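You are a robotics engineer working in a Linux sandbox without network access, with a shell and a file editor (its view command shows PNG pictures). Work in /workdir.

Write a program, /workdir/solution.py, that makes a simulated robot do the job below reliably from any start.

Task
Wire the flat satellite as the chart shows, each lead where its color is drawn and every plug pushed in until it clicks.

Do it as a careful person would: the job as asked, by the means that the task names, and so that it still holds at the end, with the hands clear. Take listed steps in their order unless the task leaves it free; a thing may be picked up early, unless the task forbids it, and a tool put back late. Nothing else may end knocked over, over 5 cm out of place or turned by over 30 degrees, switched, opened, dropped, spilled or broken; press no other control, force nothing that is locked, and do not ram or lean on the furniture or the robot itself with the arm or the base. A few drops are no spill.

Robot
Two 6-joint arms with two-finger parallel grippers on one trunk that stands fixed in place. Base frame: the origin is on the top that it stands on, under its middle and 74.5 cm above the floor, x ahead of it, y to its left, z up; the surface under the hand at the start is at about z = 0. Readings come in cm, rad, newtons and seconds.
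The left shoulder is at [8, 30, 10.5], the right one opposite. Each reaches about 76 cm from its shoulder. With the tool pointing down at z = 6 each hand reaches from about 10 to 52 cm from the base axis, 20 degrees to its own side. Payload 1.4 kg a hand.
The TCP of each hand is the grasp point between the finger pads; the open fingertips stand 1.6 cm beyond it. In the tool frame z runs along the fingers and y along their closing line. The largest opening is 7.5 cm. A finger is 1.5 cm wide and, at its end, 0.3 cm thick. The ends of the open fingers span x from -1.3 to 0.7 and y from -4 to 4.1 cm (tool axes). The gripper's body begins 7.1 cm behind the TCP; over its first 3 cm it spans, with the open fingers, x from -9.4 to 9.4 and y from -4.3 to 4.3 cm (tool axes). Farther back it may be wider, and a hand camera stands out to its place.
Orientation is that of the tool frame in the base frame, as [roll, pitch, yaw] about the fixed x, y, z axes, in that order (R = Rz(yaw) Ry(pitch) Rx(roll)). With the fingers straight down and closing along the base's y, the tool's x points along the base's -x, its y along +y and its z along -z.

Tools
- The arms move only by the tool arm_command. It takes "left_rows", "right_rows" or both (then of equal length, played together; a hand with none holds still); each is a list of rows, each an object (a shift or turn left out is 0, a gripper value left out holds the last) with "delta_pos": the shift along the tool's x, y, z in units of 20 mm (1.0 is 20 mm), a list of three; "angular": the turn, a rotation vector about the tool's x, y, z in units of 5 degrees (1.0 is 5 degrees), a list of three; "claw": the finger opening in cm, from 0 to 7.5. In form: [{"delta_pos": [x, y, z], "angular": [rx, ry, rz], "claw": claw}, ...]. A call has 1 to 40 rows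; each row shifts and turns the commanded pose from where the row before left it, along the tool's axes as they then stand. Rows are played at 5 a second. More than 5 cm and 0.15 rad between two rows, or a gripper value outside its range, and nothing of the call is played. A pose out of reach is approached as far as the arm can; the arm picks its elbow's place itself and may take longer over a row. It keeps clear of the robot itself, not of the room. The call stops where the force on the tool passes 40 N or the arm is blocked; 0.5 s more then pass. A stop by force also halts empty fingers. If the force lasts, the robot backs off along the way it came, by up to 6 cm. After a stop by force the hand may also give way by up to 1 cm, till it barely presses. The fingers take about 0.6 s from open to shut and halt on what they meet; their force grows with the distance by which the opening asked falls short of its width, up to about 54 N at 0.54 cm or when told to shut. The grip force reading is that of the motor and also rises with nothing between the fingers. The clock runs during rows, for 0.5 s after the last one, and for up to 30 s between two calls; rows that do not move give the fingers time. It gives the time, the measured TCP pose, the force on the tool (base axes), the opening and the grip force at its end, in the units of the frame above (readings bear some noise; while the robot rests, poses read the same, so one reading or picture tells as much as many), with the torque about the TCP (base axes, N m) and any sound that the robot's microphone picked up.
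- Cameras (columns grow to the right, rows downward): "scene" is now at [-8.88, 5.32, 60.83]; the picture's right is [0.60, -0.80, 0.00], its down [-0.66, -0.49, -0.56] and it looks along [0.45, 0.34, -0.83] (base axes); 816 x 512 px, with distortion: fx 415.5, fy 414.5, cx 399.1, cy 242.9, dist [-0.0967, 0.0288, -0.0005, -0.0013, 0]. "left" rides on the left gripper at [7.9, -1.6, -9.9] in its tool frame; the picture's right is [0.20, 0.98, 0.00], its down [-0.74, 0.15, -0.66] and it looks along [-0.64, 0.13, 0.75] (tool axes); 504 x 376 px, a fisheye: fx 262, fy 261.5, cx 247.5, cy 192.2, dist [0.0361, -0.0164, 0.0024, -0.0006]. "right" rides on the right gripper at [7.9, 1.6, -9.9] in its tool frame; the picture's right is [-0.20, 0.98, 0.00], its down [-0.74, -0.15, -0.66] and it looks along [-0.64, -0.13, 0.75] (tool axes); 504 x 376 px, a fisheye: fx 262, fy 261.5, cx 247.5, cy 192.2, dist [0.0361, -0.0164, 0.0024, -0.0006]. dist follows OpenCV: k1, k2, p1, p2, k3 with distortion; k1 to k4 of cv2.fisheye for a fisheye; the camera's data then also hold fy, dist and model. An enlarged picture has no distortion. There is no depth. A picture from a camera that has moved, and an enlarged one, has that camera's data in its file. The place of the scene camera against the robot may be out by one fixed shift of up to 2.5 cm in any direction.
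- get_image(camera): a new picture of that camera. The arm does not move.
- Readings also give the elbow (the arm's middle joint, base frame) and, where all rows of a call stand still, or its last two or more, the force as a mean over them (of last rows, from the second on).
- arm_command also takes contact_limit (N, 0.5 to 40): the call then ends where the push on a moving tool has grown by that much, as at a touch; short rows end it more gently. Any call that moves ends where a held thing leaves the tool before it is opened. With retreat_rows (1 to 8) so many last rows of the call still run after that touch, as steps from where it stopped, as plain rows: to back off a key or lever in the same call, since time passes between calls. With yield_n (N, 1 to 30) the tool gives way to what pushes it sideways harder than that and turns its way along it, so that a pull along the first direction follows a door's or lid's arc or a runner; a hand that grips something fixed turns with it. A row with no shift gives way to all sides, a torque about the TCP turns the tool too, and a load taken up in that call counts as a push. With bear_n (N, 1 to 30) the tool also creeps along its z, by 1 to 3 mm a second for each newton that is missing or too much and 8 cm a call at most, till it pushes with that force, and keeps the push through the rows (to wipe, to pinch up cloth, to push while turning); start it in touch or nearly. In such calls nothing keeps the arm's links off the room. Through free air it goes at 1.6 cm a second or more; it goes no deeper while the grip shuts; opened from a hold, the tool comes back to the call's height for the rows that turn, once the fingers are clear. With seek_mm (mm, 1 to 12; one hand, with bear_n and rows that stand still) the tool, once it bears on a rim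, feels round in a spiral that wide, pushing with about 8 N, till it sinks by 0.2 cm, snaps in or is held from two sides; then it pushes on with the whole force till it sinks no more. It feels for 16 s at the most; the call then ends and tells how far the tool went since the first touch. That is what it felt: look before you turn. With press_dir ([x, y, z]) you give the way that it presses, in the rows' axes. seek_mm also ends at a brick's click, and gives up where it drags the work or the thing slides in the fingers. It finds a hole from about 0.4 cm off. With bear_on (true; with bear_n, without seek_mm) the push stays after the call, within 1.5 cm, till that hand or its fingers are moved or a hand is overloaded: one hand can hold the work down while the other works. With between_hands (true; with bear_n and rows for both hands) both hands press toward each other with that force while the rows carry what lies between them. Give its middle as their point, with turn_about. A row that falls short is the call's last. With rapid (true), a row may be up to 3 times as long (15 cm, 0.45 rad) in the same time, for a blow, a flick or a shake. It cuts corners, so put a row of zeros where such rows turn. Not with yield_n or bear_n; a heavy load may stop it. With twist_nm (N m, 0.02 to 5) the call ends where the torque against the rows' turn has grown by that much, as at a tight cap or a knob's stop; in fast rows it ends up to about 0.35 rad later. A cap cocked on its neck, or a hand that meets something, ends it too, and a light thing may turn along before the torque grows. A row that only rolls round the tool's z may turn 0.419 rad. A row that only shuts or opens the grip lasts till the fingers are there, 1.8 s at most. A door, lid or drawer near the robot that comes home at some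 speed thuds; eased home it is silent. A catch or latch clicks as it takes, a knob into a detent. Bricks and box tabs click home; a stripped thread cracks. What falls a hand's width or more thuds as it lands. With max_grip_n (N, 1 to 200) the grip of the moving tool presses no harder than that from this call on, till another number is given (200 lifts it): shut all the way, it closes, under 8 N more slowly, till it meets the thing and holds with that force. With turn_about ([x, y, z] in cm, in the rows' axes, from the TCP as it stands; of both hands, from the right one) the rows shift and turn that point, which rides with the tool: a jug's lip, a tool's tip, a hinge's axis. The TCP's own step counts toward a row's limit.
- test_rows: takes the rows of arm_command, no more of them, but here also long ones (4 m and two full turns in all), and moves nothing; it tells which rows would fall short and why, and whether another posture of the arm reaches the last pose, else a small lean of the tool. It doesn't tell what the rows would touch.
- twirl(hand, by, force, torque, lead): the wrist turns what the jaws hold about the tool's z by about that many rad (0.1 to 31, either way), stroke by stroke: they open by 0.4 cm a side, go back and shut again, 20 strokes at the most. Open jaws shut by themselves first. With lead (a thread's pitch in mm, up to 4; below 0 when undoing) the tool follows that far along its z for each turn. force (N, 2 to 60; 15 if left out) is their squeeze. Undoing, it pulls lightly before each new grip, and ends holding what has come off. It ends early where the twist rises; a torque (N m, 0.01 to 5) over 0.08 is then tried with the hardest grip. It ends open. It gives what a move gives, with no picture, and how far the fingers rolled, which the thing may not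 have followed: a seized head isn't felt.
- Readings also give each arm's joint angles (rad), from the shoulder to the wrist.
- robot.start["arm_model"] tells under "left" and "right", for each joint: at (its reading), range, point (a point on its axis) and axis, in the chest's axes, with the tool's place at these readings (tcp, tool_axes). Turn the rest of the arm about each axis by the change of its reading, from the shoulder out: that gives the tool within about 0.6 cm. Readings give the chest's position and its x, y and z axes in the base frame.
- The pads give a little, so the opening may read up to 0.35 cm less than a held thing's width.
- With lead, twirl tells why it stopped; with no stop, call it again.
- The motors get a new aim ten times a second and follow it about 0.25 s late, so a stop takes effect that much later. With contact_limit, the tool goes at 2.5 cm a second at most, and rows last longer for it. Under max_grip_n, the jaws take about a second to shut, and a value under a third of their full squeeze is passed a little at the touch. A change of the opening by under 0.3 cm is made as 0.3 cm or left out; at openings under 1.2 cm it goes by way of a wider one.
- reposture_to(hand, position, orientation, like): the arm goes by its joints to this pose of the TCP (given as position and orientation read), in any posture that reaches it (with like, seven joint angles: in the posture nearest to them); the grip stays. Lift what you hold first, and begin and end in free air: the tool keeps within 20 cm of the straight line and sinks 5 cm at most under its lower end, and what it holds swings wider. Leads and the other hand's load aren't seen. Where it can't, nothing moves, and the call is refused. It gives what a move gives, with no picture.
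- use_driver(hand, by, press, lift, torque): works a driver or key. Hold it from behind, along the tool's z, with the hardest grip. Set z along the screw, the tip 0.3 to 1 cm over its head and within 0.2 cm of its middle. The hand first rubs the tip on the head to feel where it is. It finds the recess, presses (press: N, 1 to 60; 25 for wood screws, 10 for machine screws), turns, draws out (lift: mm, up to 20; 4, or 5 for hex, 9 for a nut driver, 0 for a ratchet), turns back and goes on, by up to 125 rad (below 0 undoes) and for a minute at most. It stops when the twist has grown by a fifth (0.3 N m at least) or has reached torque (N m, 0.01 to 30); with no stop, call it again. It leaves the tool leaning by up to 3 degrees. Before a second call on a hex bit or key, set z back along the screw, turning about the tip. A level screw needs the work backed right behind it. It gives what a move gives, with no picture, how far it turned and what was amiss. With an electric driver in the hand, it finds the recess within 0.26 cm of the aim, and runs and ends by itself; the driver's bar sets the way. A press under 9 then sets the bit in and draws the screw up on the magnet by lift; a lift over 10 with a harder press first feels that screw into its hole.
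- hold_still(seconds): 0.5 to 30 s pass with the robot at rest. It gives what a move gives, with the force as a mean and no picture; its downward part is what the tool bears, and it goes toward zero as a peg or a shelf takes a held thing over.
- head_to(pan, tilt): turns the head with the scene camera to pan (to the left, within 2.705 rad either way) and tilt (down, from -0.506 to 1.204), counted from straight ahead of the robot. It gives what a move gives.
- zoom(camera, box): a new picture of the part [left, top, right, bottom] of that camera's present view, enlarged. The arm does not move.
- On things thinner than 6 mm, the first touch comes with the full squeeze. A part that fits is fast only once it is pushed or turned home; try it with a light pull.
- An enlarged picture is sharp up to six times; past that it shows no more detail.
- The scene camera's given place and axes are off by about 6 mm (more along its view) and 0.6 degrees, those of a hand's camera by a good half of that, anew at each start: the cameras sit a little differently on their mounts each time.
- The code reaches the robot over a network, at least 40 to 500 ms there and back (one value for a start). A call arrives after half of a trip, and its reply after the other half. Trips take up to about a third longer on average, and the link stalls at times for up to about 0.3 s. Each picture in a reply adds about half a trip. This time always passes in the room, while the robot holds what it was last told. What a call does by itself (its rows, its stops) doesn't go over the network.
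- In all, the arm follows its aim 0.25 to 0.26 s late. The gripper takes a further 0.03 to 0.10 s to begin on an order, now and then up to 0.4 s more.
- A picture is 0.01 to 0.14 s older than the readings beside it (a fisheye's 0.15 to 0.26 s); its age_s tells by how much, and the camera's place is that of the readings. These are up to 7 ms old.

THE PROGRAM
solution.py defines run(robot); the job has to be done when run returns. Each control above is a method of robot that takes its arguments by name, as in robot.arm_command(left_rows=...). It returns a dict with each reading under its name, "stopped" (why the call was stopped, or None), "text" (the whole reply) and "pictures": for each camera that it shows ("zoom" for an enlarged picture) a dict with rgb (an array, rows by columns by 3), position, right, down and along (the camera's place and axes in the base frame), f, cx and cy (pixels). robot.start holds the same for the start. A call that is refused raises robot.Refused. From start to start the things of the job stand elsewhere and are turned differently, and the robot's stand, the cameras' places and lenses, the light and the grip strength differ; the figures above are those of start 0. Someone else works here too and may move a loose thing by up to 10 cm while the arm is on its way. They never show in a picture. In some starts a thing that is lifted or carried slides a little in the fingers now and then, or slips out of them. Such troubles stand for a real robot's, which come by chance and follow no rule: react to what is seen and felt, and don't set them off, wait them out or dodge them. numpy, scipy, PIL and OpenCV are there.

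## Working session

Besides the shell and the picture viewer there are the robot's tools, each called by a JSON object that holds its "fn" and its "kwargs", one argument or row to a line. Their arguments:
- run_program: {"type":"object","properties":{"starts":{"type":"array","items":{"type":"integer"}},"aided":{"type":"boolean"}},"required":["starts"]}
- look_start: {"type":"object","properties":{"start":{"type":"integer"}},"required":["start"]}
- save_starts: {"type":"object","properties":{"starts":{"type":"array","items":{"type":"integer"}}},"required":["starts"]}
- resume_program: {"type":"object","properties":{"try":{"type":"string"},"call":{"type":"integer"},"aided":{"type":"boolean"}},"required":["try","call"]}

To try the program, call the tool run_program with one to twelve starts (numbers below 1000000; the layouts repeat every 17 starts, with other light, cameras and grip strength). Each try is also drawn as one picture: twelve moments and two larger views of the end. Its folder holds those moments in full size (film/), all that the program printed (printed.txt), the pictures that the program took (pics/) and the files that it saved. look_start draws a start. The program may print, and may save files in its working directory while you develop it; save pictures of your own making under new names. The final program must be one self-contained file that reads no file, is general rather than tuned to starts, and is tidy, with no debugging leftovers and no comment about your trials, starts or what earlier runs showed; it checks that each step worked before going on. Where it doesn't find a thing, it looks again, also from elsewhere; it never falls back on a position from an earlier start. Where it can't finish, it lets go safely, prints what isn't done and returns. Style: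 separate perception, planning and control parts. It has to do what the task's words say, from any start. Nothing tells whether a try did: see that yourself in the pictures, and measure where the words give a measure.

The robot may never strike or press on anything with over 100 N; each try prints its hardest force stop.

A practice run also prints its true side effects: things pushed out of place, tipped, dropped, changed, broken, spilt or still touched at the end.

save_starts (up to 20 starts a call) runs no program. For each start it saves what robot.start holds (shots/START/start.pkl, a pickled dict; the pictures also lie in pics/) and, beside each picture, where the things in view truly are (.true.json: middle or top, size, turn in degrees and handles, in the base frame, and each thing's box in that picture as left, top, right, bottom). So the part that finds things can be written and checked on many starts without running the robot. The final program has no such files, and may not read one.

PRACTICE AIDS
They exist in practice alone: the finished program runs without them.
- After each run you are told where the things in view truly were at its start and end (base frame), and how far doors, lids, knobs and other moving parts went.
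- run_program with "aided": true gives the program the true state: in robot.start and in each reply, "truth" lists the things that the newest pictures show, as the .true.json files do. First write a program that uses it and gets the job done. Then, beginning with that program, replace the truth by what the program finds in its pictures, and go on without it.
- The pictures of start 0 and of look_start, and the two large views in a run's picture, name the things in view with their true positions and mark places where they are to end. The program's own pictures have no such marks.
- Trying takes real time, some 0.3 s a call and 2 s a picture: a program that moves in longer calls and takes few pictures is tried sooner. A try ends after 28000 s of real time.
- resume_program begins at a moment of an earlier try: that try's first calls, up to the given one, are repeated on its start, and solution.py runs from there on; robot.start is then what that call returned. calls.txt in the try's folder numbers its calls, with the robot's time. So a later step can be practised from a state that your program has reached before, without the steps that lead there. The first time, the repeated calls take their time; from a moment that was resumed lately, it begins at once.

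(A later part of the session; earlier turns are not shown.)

```bash
cd /workdir; cat src/e_job.py
```

```text
# ======================================================================================================
# The job
# ======================================================================================================

PARKED = {'left': np.array([-1.5, -0.1, 1.5, 1.35, 1.57, 0.0]), 'right': np.array([0.0, -0.1, 1.4, 1.35, 1.57, 0.0])}


class Job:
    """The left arm does the wiring; the right one only hands over leads that lie beyond its reach."""

    def __init__(self, robot):
        self.link = Link(robot)
        self.head, self.left, self.right = Head(self.link), Arm(self.link, 'left'), Arm(self.link, 'right')
        self.room = self.map = self.wiring = self.held = None
        self.loose = {color: [] for color in HUES}

    # -------------------------------------------------------------------------------------- getting ready

    def prepare(self):
        for arm in (self.left, self.right):
            self.find_mount(arm, arm.camera)
        for arm in (self.right, self.left):
            arm.move([arm.joints() - [0, 0.2, 0, 0, 0, 0], PARKED[arm.side]], opening=OPEN)
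        self.survey_board()
        self.survey_chart()
        seen = self.room.board.p
        self.calibrate(self.left, [(4, 12), (2, 0), (3, -10)])
        self.head.shift += self.room.board.p - seen
        self.loose = {color: [plug.moved(self.room.board.p - seen) for plug in plugs] for color, plugs in self.loose.items()}

    def find_mount(self, arm, view):
        """Finds the fingers in the hand camera's picture, and so how the camera sits."""
        shift, found = find_fingers(view, arm.reading('width'))
        note('mount', arm.side, shift, found)
        if found > 0.5:
            arm.mount = arm.mount + shift
        return found > 0.5

    def survey_board(self):
        for point in ([33, 19, 0], [25, 25, 0], [35, 0, 0], [35, 40, 0]):
            view = self.head.look_at(np.array(point))
            rough, match = find_board(view)
            if match > 0.55:
                close = self.head.zoom(view, rough @ [4, 0, 0], 85)
                board, rings = fit_rings(close, rough)
                note('board', match, rings, board and board.p)
                if rings >= 8:
                    self.map = BoardMap(close, board)
                    self.head.shift[2] = LID_Z - board.p[2]
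                    self.room = Room(Pose([*board.p[:2], LID_Z], Rz(heading(board.R[:, 0]))))
                    self.first_view = self.head.true(view)
                    return
        raise Setback('the boxes were not found')

    def survey_chart(self):
        for aside, half in ((0, 130), (-10, 170), (10, 170), (0, 250)):
            middle = chart_pose(self.room.board, aside) @ [14, 0, 0]
            chart = read_chart(self.head.zoom(self.head.look_at(middle), middle, half), self.room.board)
            note('chart', chart)
            if chart:
                self.wiring, self.room.chart_aside = chart
                for color in HUES:
                    self.remember(color, find_loose_plugs(self.first_view, color, self.room))
                return
        raise Setback('the chart could not be read')

    def calibrate(self, arm, spots):
        """Looks at the board from above these spots on it, to learn the arm's joint offsets."""
        for (x, y), turn in zip(spots * 2, (-0.6, 0.0, 0.6, 0.0, 0.4, -0.3)):
            joints = plan_lookout(arm.kin, self.room, self.room.board @ [x, y, 0], height=13.0, back=1.0, turn=turn)
            if joints is not None and len(arm.sights) < 3:
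                self.travel(arm, joints, OPEN)
                self.sight_board(arm, reach=4.5)
        if len(arm.sights) < 2:
            raise Setback(f'the {arm.side} hand could not make out the board')

    def sight_board(self, arm, reach):
        """The board's pose in the tool frame as the hand sees it now, or None; each sight refines the arm's offsets."""
        board, spots = self.map.locate(arm.picture(), arm.tool().inv() @ self.room.board, reach)
        note('sight', arm, board, spots)
        if spots < 10:
            return None
        joints = arm.joints() - arm.kin.offsets
        if all(np.abs(joints - other).max() > 0.08 for other, _ in arm.sights):
            arm.sights.append((joints, board.inv()))
            arm.kin.offsets, self.room.board = fit_arm(arm.kin, arm.sights, self.room.board, 1.5 if arm is self.left else 0.01)
            note('offsets', np.degrees(arm.kin.offsets), self.room.board.p)
        return board

    # --------------------------------------------------------------------------------------- getting about

    def travel(self, arm, goal, opening, anchor=None):
        """Takes the hand to these joints, over and round what stands on the table."""
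        if goal is None:
            raise Setback('a pose is out of reach')
        carrying = opening == PLUG_OPENING
        route = plan_route(arm.kin, self.room, arm.joints(), goal, opening, anchor)
        if route is None:
            raise Setback('there is no free way')
        arm.move(route, step=2.6 if carrying else 3.8, opening=None if carrying else opening)
        if carrying and not arm.holds_plug():
            raise Setback('the plug slipped out of the fingers')

    def park(self, arm):
        if np.abs(arm.joints() - PARKED[arm.side]).max() > 0.15:
            self.travel(arm, PARKED[arm.side], OPEN)

    # ---------------------------------------------------------------------------------------- finding plugs

    def remember(self, color, found):
        if found:
            self.loose[color] = [plug for plug, score in found if score > 0.55 * found[0][1]][:2 if self.room.anchor(color) is None else 1]
        return found and self.loose[color]

    def plugs_from_hand(self, arm, color):
        view, tool = arm.picture(), arm.tool()
        found = find_loose_plugs(view.at(tool @ view.pose), color, self.room, finger_test(view, arm.reading('width')))
        note('hand sees', color, found, arm)
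        return found

    def expected_place(self, color):
        """Where a loose plug of this lead is likely to lie."""
        anchor, known = self.room.anchor(color), self.loose[color]
        place = known[0].p if known else self.room.board @ [-8, 28 * np.sign(SOCKETS[self.wiring[color][0]][1]), -3]
        if anchor is not None:
            place = anchor + (place - anchor) * min(1.0, 20 / np.linalg.norm(place - anchor))
        return np.r_[place[:2], BODY_R]

    def lookouts(self, color):
        """What is seen of this lead's loose plugs from one place after another, starting with the likeliest."""
        arm, place = self.left, self.expected_place(color)

        def from_hand(point):
            joints = plan_lookout(arm.kin, self.room, point)
            if joints is None:
                return []
            self.travel(arm, joints, OPEN)
            return self.plugs_from_hand(arm, color)

        def from_head(point, half):
            self.park(arm)
            found = find_loose_plugs(self.head.zoom(self.head.look_at(point), point, half), color, self.room)
            note('head sees', color, found)
            return found

        if np.linalg.norm(place[:2] - arm.kin.base) < 48:
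            yield from_hand(place)
        yield from_head(place, 110)
        for point in ([25, -8, 0], [30, 20, 0], [25, 50, 0]):
            yield from_head(np.array(point, float), 170)
        for azimuth in (1.2, 0.6, 0.0, -0.6, -1.2):
            yield from_hand(np.r_[arm.kin.base + 24 * np.array([np.cos(azimuth), np.sin(azimuth)]), 0])

    def choose_grasp(self, plugs):
        """The arm and the grasp for the handiest of these plugs; None if none can be taken."""
        for arm in (self.left, self.right):
            grasps = [grasp for grasp in (plan_grasp(arm.kin, self.room, plug) for plug in plugs) if grasp]
            if grasps:
                return arm, min(grasps, key=lambda grasp: grasp.cost)
        return None

    def find(self, color):
        for found in self.lookouts(color):
            choice = found and self.choose_grasp(self.remember(color, found))
            if choice:
                return choice
        raise Setback(f'no {color} plug was found where it can be taken')

    # ---------------------------------------------------------------------------------------------- picking

    def close_in(self, arm, grasp, color):
        """Hovers over the plug till the hand camera has it plainly in the place where it was expected."""
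        for _ in range(4):
            self.travel_near(arm, grasp.hover(arm.kin))
            plugs = self.remember(color, self.plugs_from_hand(arm, color))
            if not plugs:
                break
            plug, before = min(plugs, key=lambda plug: np.linalg.norm(plug.p - grasp.plug.p)), grasp
            grasp = Grasp(plug, *before.style)
            if not (grasp.direct and grasp.fits(arm.kin, self.room)):
                grasp = plan_grasp(arm.kin, self.room, plug)
            if grasp is None:
                break
            distance, angle = grasp.tool().apart(before.tool())
            if distance < 1.8 and angle < 0.35:
                return grasp
        raise Setback(f'the {color} plug is not where it was seen')

    def travel_near(self, arm, goal):
        distance, angle = arm.tool().apart(arm.kin.pose(goal))
        if distance < 4 and angle < 0.6:
            arm.move([goal], opening=OPEN)
        else:
            self.travel(arm, goal, OPEN)

    def pick(self, arm, grasp, color):
        """Takes the plug and lifts it."""
        arm.move([arm.kin.joints(grasp.tool() @ Pose([0, 0, -2.4]))], opening=PICK_OPENING)
        tool = arm.tool()
        view = arm.close_up(tool.inv() @ grasp.plug.p)
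        plug, found = refine_plug(view.at(tool @ view.pose), color, grasp.plug, finger_test(view, arm.reading('width')))
        note('refine', color, plug, grasp.plug, found)
        if found[0] < 0.5:
            raise Setback(f'the {color} plug is not under the fingers')
        pose = Grasp(plug, *grasp.style).tool()
        arm.steer(pose @ Pose([0, 0, -1.5]), 0.25)
        arm.steer(pose.moved(-0.1 * UP), 0.4, tries=2, step=0.8)
        self.held = arm.tool().inv() @ plug
        note('down', arm, pose, self.held)
        arm.grip(FULL_GRIP)
        if arm.holds_plug():
            arm.move([grasp.hover(arm.kin)], step=1.5)
        if not arm.holds_plug():
            raise Setback('the fingers missed the plug')

    def lay_down(self, arm, color):
        """Lays the held plug where the left arm can take it well."""
        held = self.held
        others = [plug for other, plugs in self.loose.items() if other != color for plug in plugs]
        anchor = self.room.anchor(color)
        pose = plan_laying(arm.kin, self.left.kin, self.room, held, arm.tool() @ held, others, anchor)
        if pose is None:
            raise Setback('there is no place to lay the plug')
        note('lay', pose.p)
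        above = near_joints(arm.kin, pose.moved(4 * UP))
        self.travel(arm, above, PLUG_OPENING, anchor)
        arm.steer(pose, 0.4, tries=2)
        arm.open(PICK_OPENING)
        arm.move([above])
        self.loose[color] = [pose @ held]

    # ------------------------------------------------------------------------------------------ plugging in

    def see_held(self, color, angles):
        """Measures the held plug's pose in the tool frame."""
        if not self.left.holds_plug():
            raise Setback('the plug slipped out of the fingers')
        held, found = find_held_plug(self.left.close_up(), color, self.left.reading('width'), angles)
        note('held', color, held, found, self.left)
        if found[0] < 0.45:
            raise Setback('the plug is not plain to see in the fingers')
        self.held = held

    def tip_once(self, tipping, deeper):
        arm = self.left
        arm.move([arm.kin.joints(tipping.tool(0, 1.0).moved(2 * UP))])
        arm.steer(tipping.tool(0, 0.7), 0.35, tries=2)
        arm.grip(LIGHT_GRIP)
        for shares in ((0, 0.15, 0.3), (0.45, 0.6), (0.8, 1.0), (1.0,), (1.0,)):
            arm.follow([tipping.tool(share, -deeper) for share in shares], step=0.7)
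            note('tip', arm, tipping.tool(shares[-1], -deeper))
            if (arm.tool().p - tipping.tool(1, -deeper).p) @ tipping.wall.R[:, 0] < 0.15 and shares[-1] == 1:
                break
        arm.move([arm.kin.joints(tipping.tool(1, 0.6))], step=0.8)
        arm.grip(FULL_GRIP)
        arm.move([near_joints(arm.kin, tipping.tool(1, 1.2).moved(3.5 * UP))])

    def tip_upright(self, color):
        """Turns the plug in the fingers till it points nearly as they do."""
        arm, anchor = self.left, self.room.anchor(color)
        wall = plan_tipping(arm.kin, self.room, self.held, arm.tool().p, anchor)
        if wall is None:
            raise Setback('no box is free to tip the plug against')
        self.travel(arm, near_joints(arm.kin, Tipping(self.room.board, wall, self.held).tool(0, 1.2).moved(3.5 * UP)), PLUG_OPENING, anchor)
        self.see_held(color, (0.5, 2.1))
        deeper = 0.0
        for _ in range(3):
            tipping = Tipping(self.room.board, wall, self.held)
            self.tip_once(tipping, deeper)
            self.see_held(color, (-0.5, tipping.angle + 0.3))
            angle = plug_angle(self.held)
            if angle < WORK_LEAN + 0.25:
                return
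            deeper += min(0.4, 1.5 * (angle - WORK_LEAN))
        raise Setback('the plug did not turn upright')

    def sight_socket(self, color):
        """The board's pose as the arm has it here, and the held plug's pose in the tool frame."""
        board = self.sight_board(self.left, reach=1.5)
        if board is None:
            raise Setback('the lids are not plain to see')
        self.see_held(color, plug_angle(self.held) + np.array([-0.3, 0.3]))
        return self.left.tool() @ board, self.held

    def aim_at(self, socket, board, held, yaw, height, lead):
        """Brings the plug's tip right over the socket by the arm's readings; gives the lead that this took."""
        arm, pose = self.left, over_socket(board, socket, held, yaw, height)
        for gain in (1.0, 0.7, 0.6, 0.5, 0.5):
            lead = lead + gain * arm.creep(pose, lead)
            miss = board.inv() @ arm.tool() @ held @ [0, 0, PIN_END] - socket_point(socket, height)
            note('aim', miss)
            if np.linalg.norm(miss[:2]) < 0.09 and abs(miss[2]) < 0.3:
                break
        return lead

    def push(self, socket, board, held):
        """Pushes the plug straight down; tells whether it clicked."""
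        arm = self.left
        for depth in (1.1, 0.8, 0.7, 0.7, 0.7, 0.7, 0.7, 0.7):
            heard = arm.shift(-depth * board.R[:, 2], step=0.3)
            tip = board.inv() @ arm.tool() @ held @ [0, 0, PIN_END] - socket_point(socket)
            note('push', tip, arm.reading('force'), heard, arm)
            if 'snap' in heard or 'click' in heard:
                return True
            if arm.reading('force')[2] > (32 if tip[2] < -0.35 else 15) or np.linalg.norm(tip[:2]) > 0.6:
                break
        return False

    def insert(self, color, socket):
        arm, held, anchor = self.left, self.held, self.room.anchor(color)
        yaws = plan_insertions(arm.kin, self.room, held, socket)
        if not yaws:
            raise Setback(f'the hand cannot get at {socket}')
        yaw, lead = yaws[0], np.zeros(6)
        self.travel(arm, arm.kin.joints(over_socket(self.room.board, socket, held, yaw, 2.0)), PLUG_OPENING, anchor)
        for _ in range(4):
            board, held = self.sight_socket(color)
            lead = lead + arm.creep(over_socket(board, socket, held, yaw, 0.6), lead)
            board, held = self.sight_socket(color)
            lead = self.aim_at(socket, board, held, yaw, 0.3, lead)
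            note('before push', color, socket, arm)
            if self.push(socket, board, held):
                self.room.seated[socket] = color
                self.let_go()
                return
            note('missed', color, socket, arm)
            arm.move([arm.kin.joints(over_socket(board, socket, held, yaw, 1.5))], step=1.0)
        raise Setback(f'the {color} plug did not click into {socket}')

    def let_go(self):
        """Eases the push, opens the fingers and draws them off the cable."""
        arm = self.left
        arm.move([arm.joints()], step=1.0)
        arm.open(PICK_OPENING)
        pose = arm.tool()
        back = unit([*pose.R[:2, 0], 0])
        path = [near_joints(arm.kin, pose.moved(out * back + up * UP)) for out, up in ((1, 2.5), (3, 6))]
        arm.move([joints for joints in path if joints is not None], step=2.0)

    # ------------------------------------------------------------------------------------------ the whole job

    def empty_sockets(self, color):
        return [socket for socket in self.wiring[color] if socket not in self.room.seated]

    def connect(self, color):
        """Finds a loose plug of this color and plugs it into the nearest of its sockets."""
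        for _ in range(4):
            arm, grasp = self.find(color)
            note('grasp', arm.side, grasp.style, grasp.plug.p)
            if arm is self.right:
                self.park(self.left)
                if not arm.sights:
                    self.calibrate(arm, [(0, -14), (-3, -10), (6, -12)])
            grasp = self.close_in(arm, grasp, color)
            self.pick(arm, grasp, color)
            self.loose[color] = [plug for plug in self.loose[color] if plug is not grasp.plug] or self.loose[color]
            if arm is self.left and grasp.direct:
                socket = min(self.empty_sockets(color), key=lambda name: np.linalg.norm(self.room.board @ socket_point(name) - grasp.plug.p))
                self.tip_upright(color)
                self.insert(color, socket)
                print(f'The {color} plug clicked into {socket}.')
                return
            self.lay_down(arm, color)
            self.park(self.right)
        raise Setback(f'the {color} plug does not come to lie well')

    def recover(self, color):
        """Sets down what a hand holds, and lifts the hands."""
        for arm in (self.right, self.left):
            try:
                if arm.holds_plug():
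                    arm.grip(FULL_GRIP)
                    self.lay_down(arm, color)
            except Setback as setback:
                print(f'While setting the plug down: {setback}.')
            try:
                if arm.reading('width') < PICK_OPENING - 0.3:
                    arm.open(PICK_OPENING)
                if arm.tool().p[2] < 10:
                    arm.move([near_joints(arm.kin, arm.tool().moved(4 * UP))])
                self.park(self.right)
            except Setback as setback:
                print(f'While lifting the hand: {setback}.')

    def inspect(self):
        """Takes the hands away and looks which sockets hold their plugs."""
        self.park(self.right)
        self.park(self.left)
        middle = self.room.board @ [5, 0, 0]
        view = self.head.zoom(self.head.look_at(middle), middle, 85)
        board, spots = self.map.locate(view, self.room.board, 4.0)
        if spots < 10:
            raise Setback('the lids are not plain to see')
        for color, sockets in self.wiring.items():
            for socket in sockets:
                ring, plug = look_into_socket(view.within(board), socket, color)
                note('inspect', socket, socket in self.room.seated, 'ring %.2f plug %.2f' % (ring, plug))

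    def wire(self):
        order = sorted(self.wiring, key=lambda color: abs(sum(SOCKETS[name][1] for name in self.wiring[color])))
        for _ in range(2):
            for color in order:
                for _ in range(5):
                    if not self.empty_sockets(color):
                        break
                    try:
                        note('begin', color, self.empty_sockets(color), self)
                        self.connect(color)
                    except Setback as setback:
                        print(f'With the {color} lead: {setback}.')
                        self.recover(color)
            self.inspect()
            if len(self.room.seated) == len(SOCKETS):
                break


def run(robot):
    job = Job(robot)
    try:
        job.prepare()
        job.wire()
    except Setback as setback:
        print(f'Not done: {setback}')
```

```bash
cd /workdir; cat src/b_perception.py
```

```text
# ======================================================================================================
# Perception
# ======================================================================================================

class View:
    """A picture with its camera."""

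    def __init__(self, picture):
        self.rgb = np.ascontiguousarray(picture['rgb'])
        axes = np.array([picture[key] for key in ('right', 'down', 'along')], float).T
        self.pose = Pose(picture['position'], Rotation.from_matrix(axes).as_matrix())
        self.f = np.array([picture['f'], picture.get('fy', picture['f'])], float)
        self.c = np.array([picture['cx'], picture['cy']], float)
        self.model, self.dist = picture.get('model'), np.array(picture.get('dist', []), float)
        self.size = np.array(self.rgb.shape[1::-1])

    def at(self, pose):
        other = copy.copy(self)
        other.pose = pose
        return other

    def within(self, frame):
        """The same view, with its camera given in that frame."""
        return self.at(frame.inv() @ self.pose)

    def project(self, points):
        local = (np.asarray(points, float) - self.pose.p) @ self.pose.R
        xy, z = local[..., :2], local[..., 2:]
        if self.model == 'fisheye':
            r = np.linalg.norm(xy, axis=-1, keepdims=True) + 1e-9
            angle = np.minimum(np.arctan2(r, z), 1.6)
            return self.c + self.f * xy / r * angle * np.polyval(np.r_[self.dist[::-1], 1], angle ** 2)
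        xy = np.clip(xy / np.maximum(z, 1e-3), -2, 2)
        if self.model:
            k1, k2, p1, p2, k3 = self.dist
            x, y = xy[..., 0], xy[..., 1]
            r2 = x * x + y * y
            gain = 1 + r2 * (k1 + r2 * (k2 + r2 * k3))
            xy = np.stack([x * gain + 2 * p1 * x * y + p2 * (r2 + 2 * x * x), y * gain + p1 * (r2 + 2 * y * y) + 2 * p2 * x * y], -1)
        return self.c + self.f * xy

    def rays(self, pixels):
        pixels = np.asarray(pixels, float)
        flat = ((pixels - self.c) / self.f).reshape(-1, 1, 2)
        if self.model == 'fisheye':
            flat = cv2.fisheye.undistortPoints(flat, np.eye(3), self.dist)
        elif self.model:
            flat = cv2.undistortPoints(flat, np.eye(3), self.dist)
        rays = np.concatenate([flat.reshape(pixels.shape), np.ones(pixels.shape[:-1] + (1,))], -1) @ self.pose.R.T
        return rays / np.linalg.norm(rays, axis=-1, keepdims=True)

    def on_plane(self, pixels, z):
        rays = self.rays(pixels)
        return self.pose.p + rays * (z - self.pose.p[2]) / np.minimum(rays[..., 2:], -1e-3)

    def shows(self, pixels, margin=0):
        return np.all((pixels >= margin) & (pixels <= self.size - 1 - margin), axis=-1)

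    def top_view(self, area, scale, z=0.0):
        """The plane at height z, x along the rows and y along the columns; also where it is in the picture."""
        x, y = np.meshgrid(np.arange(area[0], area[1], 1 / scale), np.arange(area[2], area[3], 1 / scale), indexing='ij')
        pixels = self.project(np.stack([x, y, np.full_like(x, z)], -1))
        return sample(self.rgb, pixels), self.shows(pixels)


def sample(image, pixels):
    flat = np.asarray(pixels, np.float32).reshape(-1, pixels.shape[-2], 2)
    values = cv2.remap(image, flat, None, cv2.INTER_LINEAR, borderMode=cv2.BORDER_REPLICATE)
    return values.reshape(pixels.shape[:-1] + image.shape[2:])


def blur(image, sigma):
    return cv2.GaussianBlur(image, (0, 0), sigma)


def ramp(value, low, high):
    return np.clip((value - low) / (high - low), 0, 1)


def tones(rgb):
    """Brightness and two color differences, on a compressed scale."""
    v = np.log(rgb.astype(np.float32) + 25)
    return np.stack([v.mean(-1), v[..., 0] - v[..., 2], v[..., 1] - (v[..., 0] + v[..., 2]) / 2], -1)


def color_match(rgb, color):
    hue, saturation, value = np.moveaxis(cv2.cvtColor(rgb.astype(np.float32) / 255, cv2.COLOR_RGB2HSV), -1, 0)
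    low, high, least = HUES[color]
    off = np.abs((hue - (low + high) / 2 + 180) % 360 - 180) - (high - low) / 2
    return (ramp(-off, -2, 2) * ramp(saturation, least - 0.1, least + 0.05) * ramp(value, 0.03, 0.07)).astype(np.float32)


def darkness(rgb):
    value = rgb.max(-1).astype(np.float32)
    return ramp(value / np.percentile(value, 80), 0.65, 0.35)


def subpixel_peak(score):
    """Row and column of the highest score, and that score; 0 where it lies on the rim."""
    _, peak, _, (col, row) = cv2.minMaxLoc(score)
    at = np.array([row, col], float)
    if not (0 < row < score.shape[0] - 1 and 0 < col < score.shape[1] - 1):
        return at, 0.0
    for k, (a, b, c) in enumerate((score[row - 1:row + 2, col], score[row, col - 1:col + 2])):
        at[k] += 0.5 * (a - c) / min(a - 2 * b + c, -1e-9)
    return at, peak


def thick_spots(match):
    """Pixels in the middle of the patches of a color and the patches' half widths there, thickest first."""
    mask = cv2.morphologyEx((match > 0.5).astype(np.uint8), cv2.MORPH_CLOSE, np.ones((3, 3), np.uint8))
    half = blur(cv2.distanceTransform(mask, cv2.DIST_L2, 5), 1.0)
    rows, cols = np.nonzero((half >= cv2.dilate(half, np.ones((5, 5), np.uint8))) & (half > 1.5))
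    order = np.argsort(-half[rows, cols])
    return np.c_[cols, rows][order].astype(float), half[rows, cols][order] + 0.3


# ------------------------------------------------------------------------------------------ the board

def find_board(view):
    """Rough pose of the board in a wide picture, and how well it matches."""
    scale, area = 3, (0, 80, -45, 65)
    top = tones(blur(view.top_view(area, scale, LID_Z)[0], 0.6))
    x, y = np.meshgrid(np.arange(-10, 19, 1 / scale), np.arange(-22, 23, 1 / scale), indexing='ij')
    sight = view.pose.p - view.on_plane(view.c, LID_Z)
    best = (None, 0.0)
    for yaw in np.radians(np.arange(-30, 31, 2)):
        u, v, _ = np.moveaxis(np.stack([x, y, 0 * x], -1) @ Rz(yaw), -1, 0)
        drawn = np.full(x.shape + (3,), 135, np.uint8)
        for depth, shade in ((3.0, 0.7), (1.5, 0.7), (0.0, 1.0)):
            du, dv, _ = depth * sight / sight[2] @ Rz(yaw)
            for name, (x0, x1, y0, y1) in BOXES.items():
                drawn[(u - du > x0) & (u - du < x1) & (v - dv > y0) & (v - dv < y1)] = shade * np.array(LID_COLORS[name])
        mask = ((u > -8) & (u < 15) & (v > -18) & (v < 19)).astype(np.float32)
        score = np.nan_to_num(cv2.matchTemplate(top, tones(drawn), cv2.TM_CCOEFF_NORMED, mask=mask), posinf=0)
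        _, peak, _, (col, row) = cv2.minMaxLoc(score)
        if peak > best[1]:
            best = (Pose([area[0] + row / scale + 10, area[2] + col / scale + 22, LID_Z], Rz(yaw)), peak)
    return best


def find_ring(view, xy, reach):
    """Middle of the socket's ring near xy and how clear it is, for a view in the board frame."""
    scale, half = 20, 1.5
    top, seen = view.top_view(np.repeat(xy, 2) + np.array([-1, 1, -1, 1]) * (half + reach), scale)
    if seen.mean() < 0.9:
        return None, 0.0
    gx, gy = np.gradient(blur(tones(top), 1.0), axis=(0, 1))
    xx, cross, yy = (gx * gx).sum(-1), (gx * gy).sum(-1), (gy * gy).sum(-1)
    edges = (np.stack([xx - yy, 2 * cross], -1) / (xx + yy + 1e-4)[..., None]).astype(np.float32)
    u, v = np.meshgrid(*[np.arange(-half, half + 1e-6, 1 / scale)] * 2, indexing='ij')
    r, angle = np.hypot(u, v), np.arctan2(v, u)
    weight = np.exp(-((r - RING_RADIUS) / 0.06) ** 2) + np.exp(-((r - 0.48) / 0.08) ** 2)
    ring = (np.stack([np.cos(2 * angle), np.sin(2 * angle)], -1) * (weight / weight.sum())[..., None]).astype(np.float32)
    at, peak = subpixel_peak(cv2.matchTemplate(edges, ring, cv2.TM_CCORR))
    return np.array(xy) - reach + at / scale, peak


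def resect(view, points, pixels, prior, turn_sd):
    """The view moved so that the points fall on the pixels, held lightly to the prior pose; also the misses in cm."""
    points, pixels = np.array(points), np.array(pixels)
    cm = np.linalg.norm(points - view.pose.p, axis=1)[:, None] / view.f

    def placed(x):
        return view.at(Pose(prior.p + x[:3], rotv(x[3:]) @ prior.R))

    def misses(x):
        return (placed(x).project(points) - pixels) * cm

    x = np.r_[view.pose.p - prior.p, rvec(view.pose.R @ prior.R.T)]
    spread = np.repeat([3.0, turn_sd], 3)
    for soft in (0.2, 0.03):
        x = least_squares(lambda x: np.r_[misses(x).ravel(), 0.02 * x / spread], x, loss='cauchy', f_scale=soft, x_scale=spread).x
    return placed(x), np.linalg.norm(misses(x), axis=1)


def fit_rings(view, board):
    """Exact pose of the bare board in an enlarged scene picture, and the number of rings that agree."""
    seen = view.within(board)
    prior = seen.pose
    for reach in (1.6, 0.3, 0.2):
        rings = [(xy, *find_ring(seen, xy, reach)) for xy in SOCKETS.values()]
        pairs = [(np.r_[xy, 0], seen.project(np.r_[at, 0])) for xy, at, score in rings if score > 0.35]
        if len(pairs) < 6:
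            return None, 0
        seen, miss = resect(seen, *zip(*pairs), prior, turn_sd=0.015)
    return view.pose @ seen.pose.inv(), int((miss < 0.06).sum())


class BoardMap:
    """Top view of the lids, by whose lettering any later picture is placed against the board."""

    def __init__(self, view, board):
        self.maps = {scale: self.flatten(view.within(board), 0, scale)[0] for scale in (6, 16)}
        spots = [(x, y) for x0, x1, y0, y1 in BOXES.values() for x in (x0 + 1.3, x0 + 3.0, x1 - 2.4, x1 - 1.3)
                 for y in np.linspace(y0 + 1.3, y1 - 1.3, int((y1 - y0) / 1.5))]
        self.spots = [spot for spot in spots if np.ptp(self.maps[16][self.window(spot, 16, 16)]) > 0.3]

    @staticmethod
    def flatten(view, pad, scale):
        top, seen = view.top_view(np.array(BOARD_AREA) + np.array([-1, 1, -1, 1]) * pad / scale, 2 * scale)
        return blur(tones(top)[..., 0], 1.6)[::2, ::2].copy(), seen[::2, ::2]

    @staticmethod
    def window(spot, scale, half, pad=0):
        i, j = np.round((np.array(spot) - BOARD_AREA[::2]) * scale).astype(int)
        return np.s_[i - half:i + half + 2 * pad + 1, j - half:j + half + 2 * pad + 1]

    def matches(self, view, scale, half, reach):
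        """For each spot in view: its place, and how well it matches at each shift."""
        pad, half = round(reach * scale), round(half * scale)
        top, seen = self.flatten(view, pad, scale)
        for spot in self.spots:
            window = self.window(spot, scale, half, pad)
            valid = cv2.erode(seen[window].astype(np.uint8), np.ones((2 * half + 1,) * 2, np.uint8))[half:-half, half:-half]
            if valid.any():
                patch = self.maps[scale][self.window(spot, scale, half)]
                yield np.r_[np.round(np.array(spot) * scale) / scale, 0], cv2.matchTemplate(top[window], patch, cv2.TM_CCOEFF_NORMED) * valid

    def locate(self, view, guess, reach):
        """Pose of the board in the frame that the view is given in, and the number of spots that agree."""
        seen = view.within(guess)
        prior = seen.pose
        votes = [blur(cv2.dilate(np.maximum(score - 0.5, 0) ** 2, np.ones((3, 3))), 1.5) for _, score in self.matches(seen, 6, 1.6, reach)]
        if len(votes) < 6:
            return None, 0
        seen = seen.at(prior.moved(np.r_[round(reach * 6) - subpixel_peak(sum(votes))[0], 0] / 6))
        for scale, half, near in ((6, 1.5, 1.0), (6, 1.5, 0.7), (16, 1.1, 0.3), (16, 1.1, 0.2)):
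            peaks = [(point, *subpixel_peak(score)) for point, score in self.matches(seen, scale, half, near)]
            pairs = [(point, seen.project(point + np.r_[at - round(near * scale), 0] / scale)) for point, at, peak in peaks if peak > 0.7]
            if len(pairs) < 6:
                return None, 0
            seen, miss = resect(seen, *zip(*pairs), prior, turn_sd=0.06)
        return view.pose @ seen.pose.inv(), int((miss < 0.04).sum())


# ------------------------------------------------------------------------------------------ the chart

def chart_pose(board, aside=0.0):
    """The chart's face: origin in the middle of its foot, x up the face, y to the left, z toward the reader."""
    return board @ Pose([CHART_FOOT, aside, -LID_Z], Ry(CHART_LEAN - np.pi / 2))


def read_chart(view, board):
    """The two sockets of each color, from the dots at the ends of its line, and how far the chart stands
    to the left of the board; None if the dots are not all plain."""
    scale, area = 10, (2, 32, -35, 35)
    face = blur(view.within(chart_pose(board)).top_view(area, scale)[0], 1.0)
    paper = np.median(face[:200, 250:450].reshape(-1, 3), axis=0)
    face = np.clip(face * (paper.mean() / paper * [1.03, 1, 0.95]) ** 0.7, 0, 255)
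    choices = []
    for color in HUES:
        dots = []
        for pixel, half in zip(*thick_spots(color_match(face, color))):
            dot = pixel[::-1] / scale + area[::2]
            if 0.6 < half / scale < 1.5 and all(np.linalg.norm(dot - other[:2]) > 3 for other in dots):
                dots.append((*dot, color))
        choices.append(list(itertools.combinations(dots[:3], 2)))
    places, best = np.array(list(SOCKETS.values())), (1.5, None)
    for pairs in itertools.product(*choices):
        dots = sorted(sum(pairs, ()), reverse=True)
        dots = [dot for row in (dots[:5], dots[5:]) for dot in sorted(row, key=lambda dot: -dot[1])]
        drawn = np.array([[up, left, 1] for up, left, _ in dots])
        miss = np.abs(drawn @ np.linalg.lstsq(drawn, places, rcond=None)[0] - places).max()
        if miss < best[0]:
            wiring = {color: [name for name, dot in zip(SOCKETS, dots) if dot[2] == color] for color in HUES}
            best = (miss, (wiring, drawn[:, 1].mean() - places[:, 1].mean()))
    return best[1]


# ------------------------------------------------------------------------------------ plugs and fingers

class Outline:
    """Points on a thing's outline in its own frame, each with the way along the outline, the way out, and its part."""

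    def __init__(self, pieces):
        rows = [np.broadcast_arrays(*piece[:3], np.full(3, piece[3])) for piece in pieces]
        self.points, self.along, self.out, part = (np.concatenate(column) for column in zip(*rows))
        self.part = part[:, 0]

    def seen(self, view):
        """Pixels and outward unit normals, for a view in the thing's frame."""
        pixels = view.project(self.points)
        along = view.project(self.points + 0.01 * self.along) - pixels
        normal = along[:, ::-1] * [1, -1] / (np.linalg.norm(along, axis=1, keepdims=True) + 1e-9)
        return pixels, normal * np.sign(((view.project(self.points + 0.01 * self.out) - pixels) * normal).sum(1, keepdims=True))


def find_edges(tone, likeness, pixels, normal, part, reach):
    """How far along each normal the part ends, in pixels, and how clearly."""
    steps, rows = np.arange(-reach - 2.5, reach + 2.6, 0.5), np.arange(len(pixels))
    at = pixels[:, None] + steps[:, None] * normal[:, None]
    tone, like = sample(tone, at), sample(likeness, at)[rows, :, part]
    slope = np.linalg.norm(tone[:, 5:-3] - tone[:, 3:-5], axis=-1)
    score = np.sqrt(slope) * like[:, :-8] * (1 - 0.7 * like[:, 8:]) * np.exp(-0.5 * (steps[4:-4] / reach) ** 2)
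    k = score.argmax(1).clip(2, slope.shape[1] - 3)
    k = k + np.array([slope[rows, k + d] for d in (-1, 0, 1)]).argmax(0) - 1
    a, b, c = (slope[rows, k + d] for d in (-1, 0, 1))
    offset = steps[4:-4][k] + 0.5 * np.clip(0.5 * (a - c) / np.minimum(a - 2 * b + c, -1e-6), -1, 1)
    return offset, ramp(score.max(1), 0.03, 0.2)


def robust_loss(z, plain):
    """Cauchy loss and its derivatives, but plain squares for the last few terms."""
    rho = np.array([np.log1p(z), 1 / (1 + z), -1 / (1 + z) ** 2])
    rho[:, -plain:] = z[-plain:], np.ones(plain), np.zeros(plain)
    return rho


def fit_outline(view, outline_from, place, spread, likeness, reaches, usable=None):
    """The pose place(x) whose outline lies on the picture's edges, x held to 0 within the spread;
    also the share of each part's outline that was found."""
    tone, x = blur(tones(view.rgb), 0.8), np.zeros(len(spread))
    for reach in reaches:
        seen = view.within(place(x))
        outline, scale = outline_from(seen.pose.p), view.f[0] / np.linalg.norm(seen.pose.p)
        pixels, normal = outline.seen(seen)
        offset, weight = find_edges(tone, likeness, pixels, normal, outline.part, max(2.0, round(reach * scale)))
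        free = view.shows(pixels, 3) & (usable(pixels) if usable else True)
        noise = 0.5 + 0.015 * scale

        def misses(x):
            return (((view.project(place(x) @ outline.points) - pixels) * normal).sum(1) - offset) / noise

        x = least_squares(lambda x: np.r_[misses(x) * weight * free, x / spread], x, x_scale=spread, max_nfev=30,
                          f_scale=max(1, 0.25 * reach * scale / noise), loss=lambda z: robust_loss(z, len(spread))).x
    found = (np.abs(misses(x)) < 1.5) * weight
    parts = [free & (outline.part == k) for k in range(likeness.shape[2])]
    return place(x), np.array([found[part].sum() / max(5, part.sum()) for part in parts])


def finger_corners(opening, side):
    return (FINGER + [0, opening / 2, 0]) * [1, side, 1]


def finger_outline(eye, opening):
    pieces = []
    for side in (-1, 1):
        corners = finger_corners(opening, side)
        flat = (corners - eye)[:, :2] / (corners - eye)[:, 2:]
        hull = corners[cv2.convexHull(flat.astype(np.float32) * 1000, returnPoints=False)[:, 0]]
        for a, b in zip(hull, np.roll(hull, 1, 0)):
            if max(a[2], b[2]) > 1:
                points = np.linspace(a, b, 12)[1:-1]
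                pieces.append((points[points[:, 2] > -0.5], unit(b - a), unit((a + b) / 2 - corners.mean(0)), 0))
    return Outline(pieces)


def find_fingers(view, opening):
    """Shift of the fingers from their nominal place and the share of their outline found, for a view in the tool frame."""
    outline = finger_outline(view.pose.p, opening)
    normal, light = outline.seen(view)[1], blur(tones(view.rgb)[..., 0], 1.0)
    grid = np.stack(np.meshgrid(*[np.arange(-0.9, 0.91, 0.1)] * 3), -1).reshape(-1, 3)
    pixels = view.project(outline.points + grid[:, None])
    step = np.clip(sample(light, pixels + 1.5 * normal) - sample(light, pixels - 1.5 * normal), -0.3, 0.3)
    first = grid[step.mean(1).argmax()]
    likeness = np.dstack([0.3 + 0.7 * darkness(blur(view.rgb, 0.8))] * 2)
    pose, found = fit_outline(view, lambda eye: finger_outline(eye, opening), lambda x: Pose(first + x), np.full(3, 0.3), likeness, (0.15, 0.1))
    return pose.p, found[0]


def finger_test(view, opening):
    """Test for pixels that no finger covers, for a view in the tool frame."""
    mask = np.zeros(view.rgb.shape[:2], np.uint8)
    for side in (-1, 1):
        corners = finger_corners(opening, side)
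        corners = np.r_[corners, corners[[2, 3, 6, 7]] + np.array([[-2, 0, -2], [0, 0, -2]] * 2)]
        cv2.fillConvexPoly(mask, cv2.convexHull(np.int32(view.project(corners).round())), 1)
    size = int(view.f[0] / 90) | 1
    mask = cv2.dilate(mask, np.ones((size, size), np.uint8)).astype(np.float32)
    return lambda pixels: sample(mask, pixels) < 0.5


def plug_outline(eye):
    """Outline of a plug's body (part 0), pin (1) and strain relief (2) as seen from the eye."""
    far = np.hypot(eye[0], eye[1]) + 1e-9
    u = np.array([eye[0], eye[1], 0]) / far
    v, pieces = np.cross(UP, u), []

    def radial(angle):
        return np.multiply.outer(np.cos(angle), u) + np.multiply.outer(np.sin(angle), v)

    def sides(z0, z1, r0, r1, count, part):
        t = np.linspace(0, 1, count)[:, None]
        for sign in (-1, 1):
            way = radial(sign * np.arccos(min(r0 / far, 1)))
            pieces.append(((z0 + t * (z1 - z0)) * UP + (r0 + t * (r1 - r0)) * way, UP, way, part))

    def arc(height, radius, angles, end, part):
        pieces.append((height * UP + radius * radial(angles), radial(angles + np.pi / 2), end * UP, part))

    near, hidden = np.linspace(-1.13, 1.13, 13), 0.8 * BODY_R * abs(eye[2]) / far
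    sides(-1.1, 1.2, BODY_R, BODY_R, 14, 0)
    sides(BODY_END + 0.1 + min(hidden, 0.8) * (eye[2] < 0), PIN_END - 0.1, PIN_R, PIN_R, 4, 1)
    sides(-BODY_END - 0.2 - min(hidden, 0.6) * (eye[2] > 0), RELIEF_END + 0.1, RELIEF_R[0] - 0.03, RELIEF_R[1] + 0.015, 4, 2)
    arc(PIN_END - 0.05, PIN_R, near[1::2] + np.pi * (eye[2] > PIN_END), 1, 1)
    for end, root in ((1, PIN_R), (-1, RELIEF_R[0])):
        arc(end * BODY_END, root if end * eye[2] > BODY_END else BODY_R, near, end, 0)
    return Outline(pieces)


def plug_likeness(rgb, color):
    """For each pixel, how like it is to a plug's body, pin and strain relief."""
    rgb = blur(rgb, 0.8)
    match = color_match(rgb, color)
    return np.stack([match, 0.6 * (1 - 0.7 * match), darkness(rgb) * (1 - match)], -1).astype(np.float32)


def best_plug(view, poses, shifts, likeness, usable=None):
    """Of these poses, each tried with these shifts in its own frame, the one that looks most like a plug; also its score."""
    best = (None, -1.0)
    for pose in poses:
        seen = view.within(pose)
        outline = plug_outline(seen.pose.p)
        step = max(1.0, 0.15 * view.f[0] / np.linalg.norm(seen.pose.p)) * outline.seen(seen)[1]
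        pixels = seen.project(outline.points + shifts[:, None])
        inside, outside = (sample(likeness, pixels + sign * step)[:, np.arange(len(step)), outline.part] for sign in (-1, 1))
        gain = (inside - 0.7 * outside - 0.3) * np.array([1, 0.5, 0.7])[outline.part]
        score = (gain * view.shows(pixels) * (usable(pixels) if usable else 1)).mean(1)
        ends = sample(likeness, seen.project(np.outer([-3.3, -2.8, -2.0, 2.0, 2.8, 3.3], UP) + shifts[:, None]))
        score += 0.03 * (ends[..., 0] @ [1, 1, 0, -1, -1, -1] + ends[..., 2] @ [0, 0, 2, -1, 0, 0])
        if score.max() > best[1]:
            best = (Pose(pose @ shifts[score.argmax()], pose.R), score.max())
    return best


def find_held_plug(view, color, opening, angles):
    """Pose of the plug between the fingers and the shares of its outline found, for a view in the tool frame."""
    likeness, usable = plug_likeness(view.rgb, color), finger_test(view, opening)
    shifts = np.array([(x, 0, z) for x in np.arange(-1.2, 1.21, 0.15) for z in np.arange(-1.5, 2.2, 0.15)])
    first, _ = best_plug(view, [Pose([-0.3, 0, 0.7], Ry(angle)) for angle in np.arange(*angles, 0.08)], shifts, likeness, usable)
    return fit_outline(view, plug_outline, lambda x: Pose(first.p + x[:3], Rx(x[3]) @ Ry(x[4]) @ first.R),
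                       np.array([0.6, 0.15, 0.6, 0.04, 0.2]), likeness, (0.2, 0.12, 0.07), usable)


def find_loose_plugs(view, color, room, usable=None):
    """The plugs of a color that lie about, clearest first, each with its score."""
    likeness = plug_likeness(view.rgb, color)
    shifts = np.array([(0, y, z) for y in (-0.2, 0, 0.2) for z in np.arange(-0.9, 0.91, 0.15)])
    tried, plugs = [room.board @ socket_point(name, BODY_END) for name, seated in room.seated.items() if seated == color], []
    for pixel, half in zip(*thick_spots(likeness[..., 0])):
        ray = view.rays(pixel)
        middle = room.resting_point(view.pose.p, ray)
        if (middle is None or len(tried) > 8 or not 0.38 < half * np.linalg.norm(middle - view.pose.p) / view.f[0] < 1.4
                or any(np.linalg.norm(np.cross(point - view.pose.p, ray)) < 1.3 for point in tried)):
            continue
        tried.append(middle)
        first, score = best_plug(view, [plug_pose(middle, yaw) for yaw in np.arange(0, 2 * np.pi, 0.2)], shifts, likeness, usable)
        if score < 0.12:
            continue
        across = unit(np.cross(ray, UP))
        axes = np.array([across, np.cross(ray, across), ray])
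        plug, found = fit_outline(view, plug_outline, lambda x: plug_pose(first.p + x[:3] @ axes, heading(first.R[:, 2]) + x[3], x[4]),
                                  np.array([0.5, 0.5, 0.4, 0.3, 0.08]), likeness, (0.25, 0.15, 0.1), usable)
        if found[0] > 0.45 and all(np.linalg.norm(plug.p - other.p) > 1.2 for other, _ in plugs):
            plugs.append((plug, score))
    return sorted(plugs, key=lambda plug: -plug[1])


def refine_plug(view, color, guess, usable):
    """Exact pose of a lying plug in an enlarged picture, and the shares of its outline found."""
    likeness, yaw, ray = plug_likeness(view.rgb, color), heading(guess.R[:, 2]), unit(guess.p - view.pose.p)
    shifts = np.array([(0, y, z) for y in np.arange(-0.45, 0.46, 0.15) for z in np.arange(-0.6, 0.61, 0.2)])
    poses = [plug_pose(guess.p + depth * ray, yaw + turn, rise) for depth in (-0.6, 0.6) for turn in (-0.15, 0, 0.15) for rise in (0.3, 0, -0.3, -0.6)]
    first, _ = best_plug(view, poses, shifts, likeness, usable)
    yaw, rise = heading(first.R[:, 2]), np.arcsin(first.R[2, 2])
    return fit_outline(view, plug_outline, lambda x: plug_pose(first.p + x[:3], yaw + x[3], rise + x[4]),
                       np.array([0.7, 0.7, 0.7, 0.2, 0.3]), likeness, (0.3, 0.2, 0.12, 0.07), usable)


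def look_into_socket(view, socket, color):
    """How plainly the socket's bare ring shows, and how plainly a plug stands in it, for a view in the board frame."""
    upright = Pose(socket_point(socket, BODY_END), DOWN)
    shifts = np.array(list(itertools.product((-0.15, 0, 0.15), repeat=3)))
    return find_ring(view, SOCKETS[socket], 0.3)[1], best_plug(view, [upright], shifts, plug_likeness(view.rgb, color))[1]


# ---------------------------------------------------------------------------------------- calibration

def fit_arm(kin, sights, board, board_sd):
    """The arm's joint offsets and the board's pose that best explain the sights, which are pairs of joint
    readings and the tool's pose in the board frame as the hand camera saw it."""
    def board_at(x):
        return Pose([board.p[0] + x[6], board.p[1] + x[7], LID_Z], Rz(heading(board.R[:, 0]) + x[8]))

    spread = np.r_[np.full(6, 0.04), board_sd, board_sd, board_sd / 100]

    def misses(x):
        pairs = [(board_at(x) @ seen, kin.pose(joints + x[:6])) for joints, seen in sights]
        return np.concatenate([np.r_[(a.p - b.p) / 0.15, rvec(a.R @ b.R.T) / 0.008] for a, b in pairs] + [x / spread])

    x = least_squares(misses, np.r_[kin.offsets, 0, 0, 0], x_scale=spread, f_scale=2.0, loss=lambda z: robust_loss(z, 9)).x
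    return x[:6], board_at(x)
```

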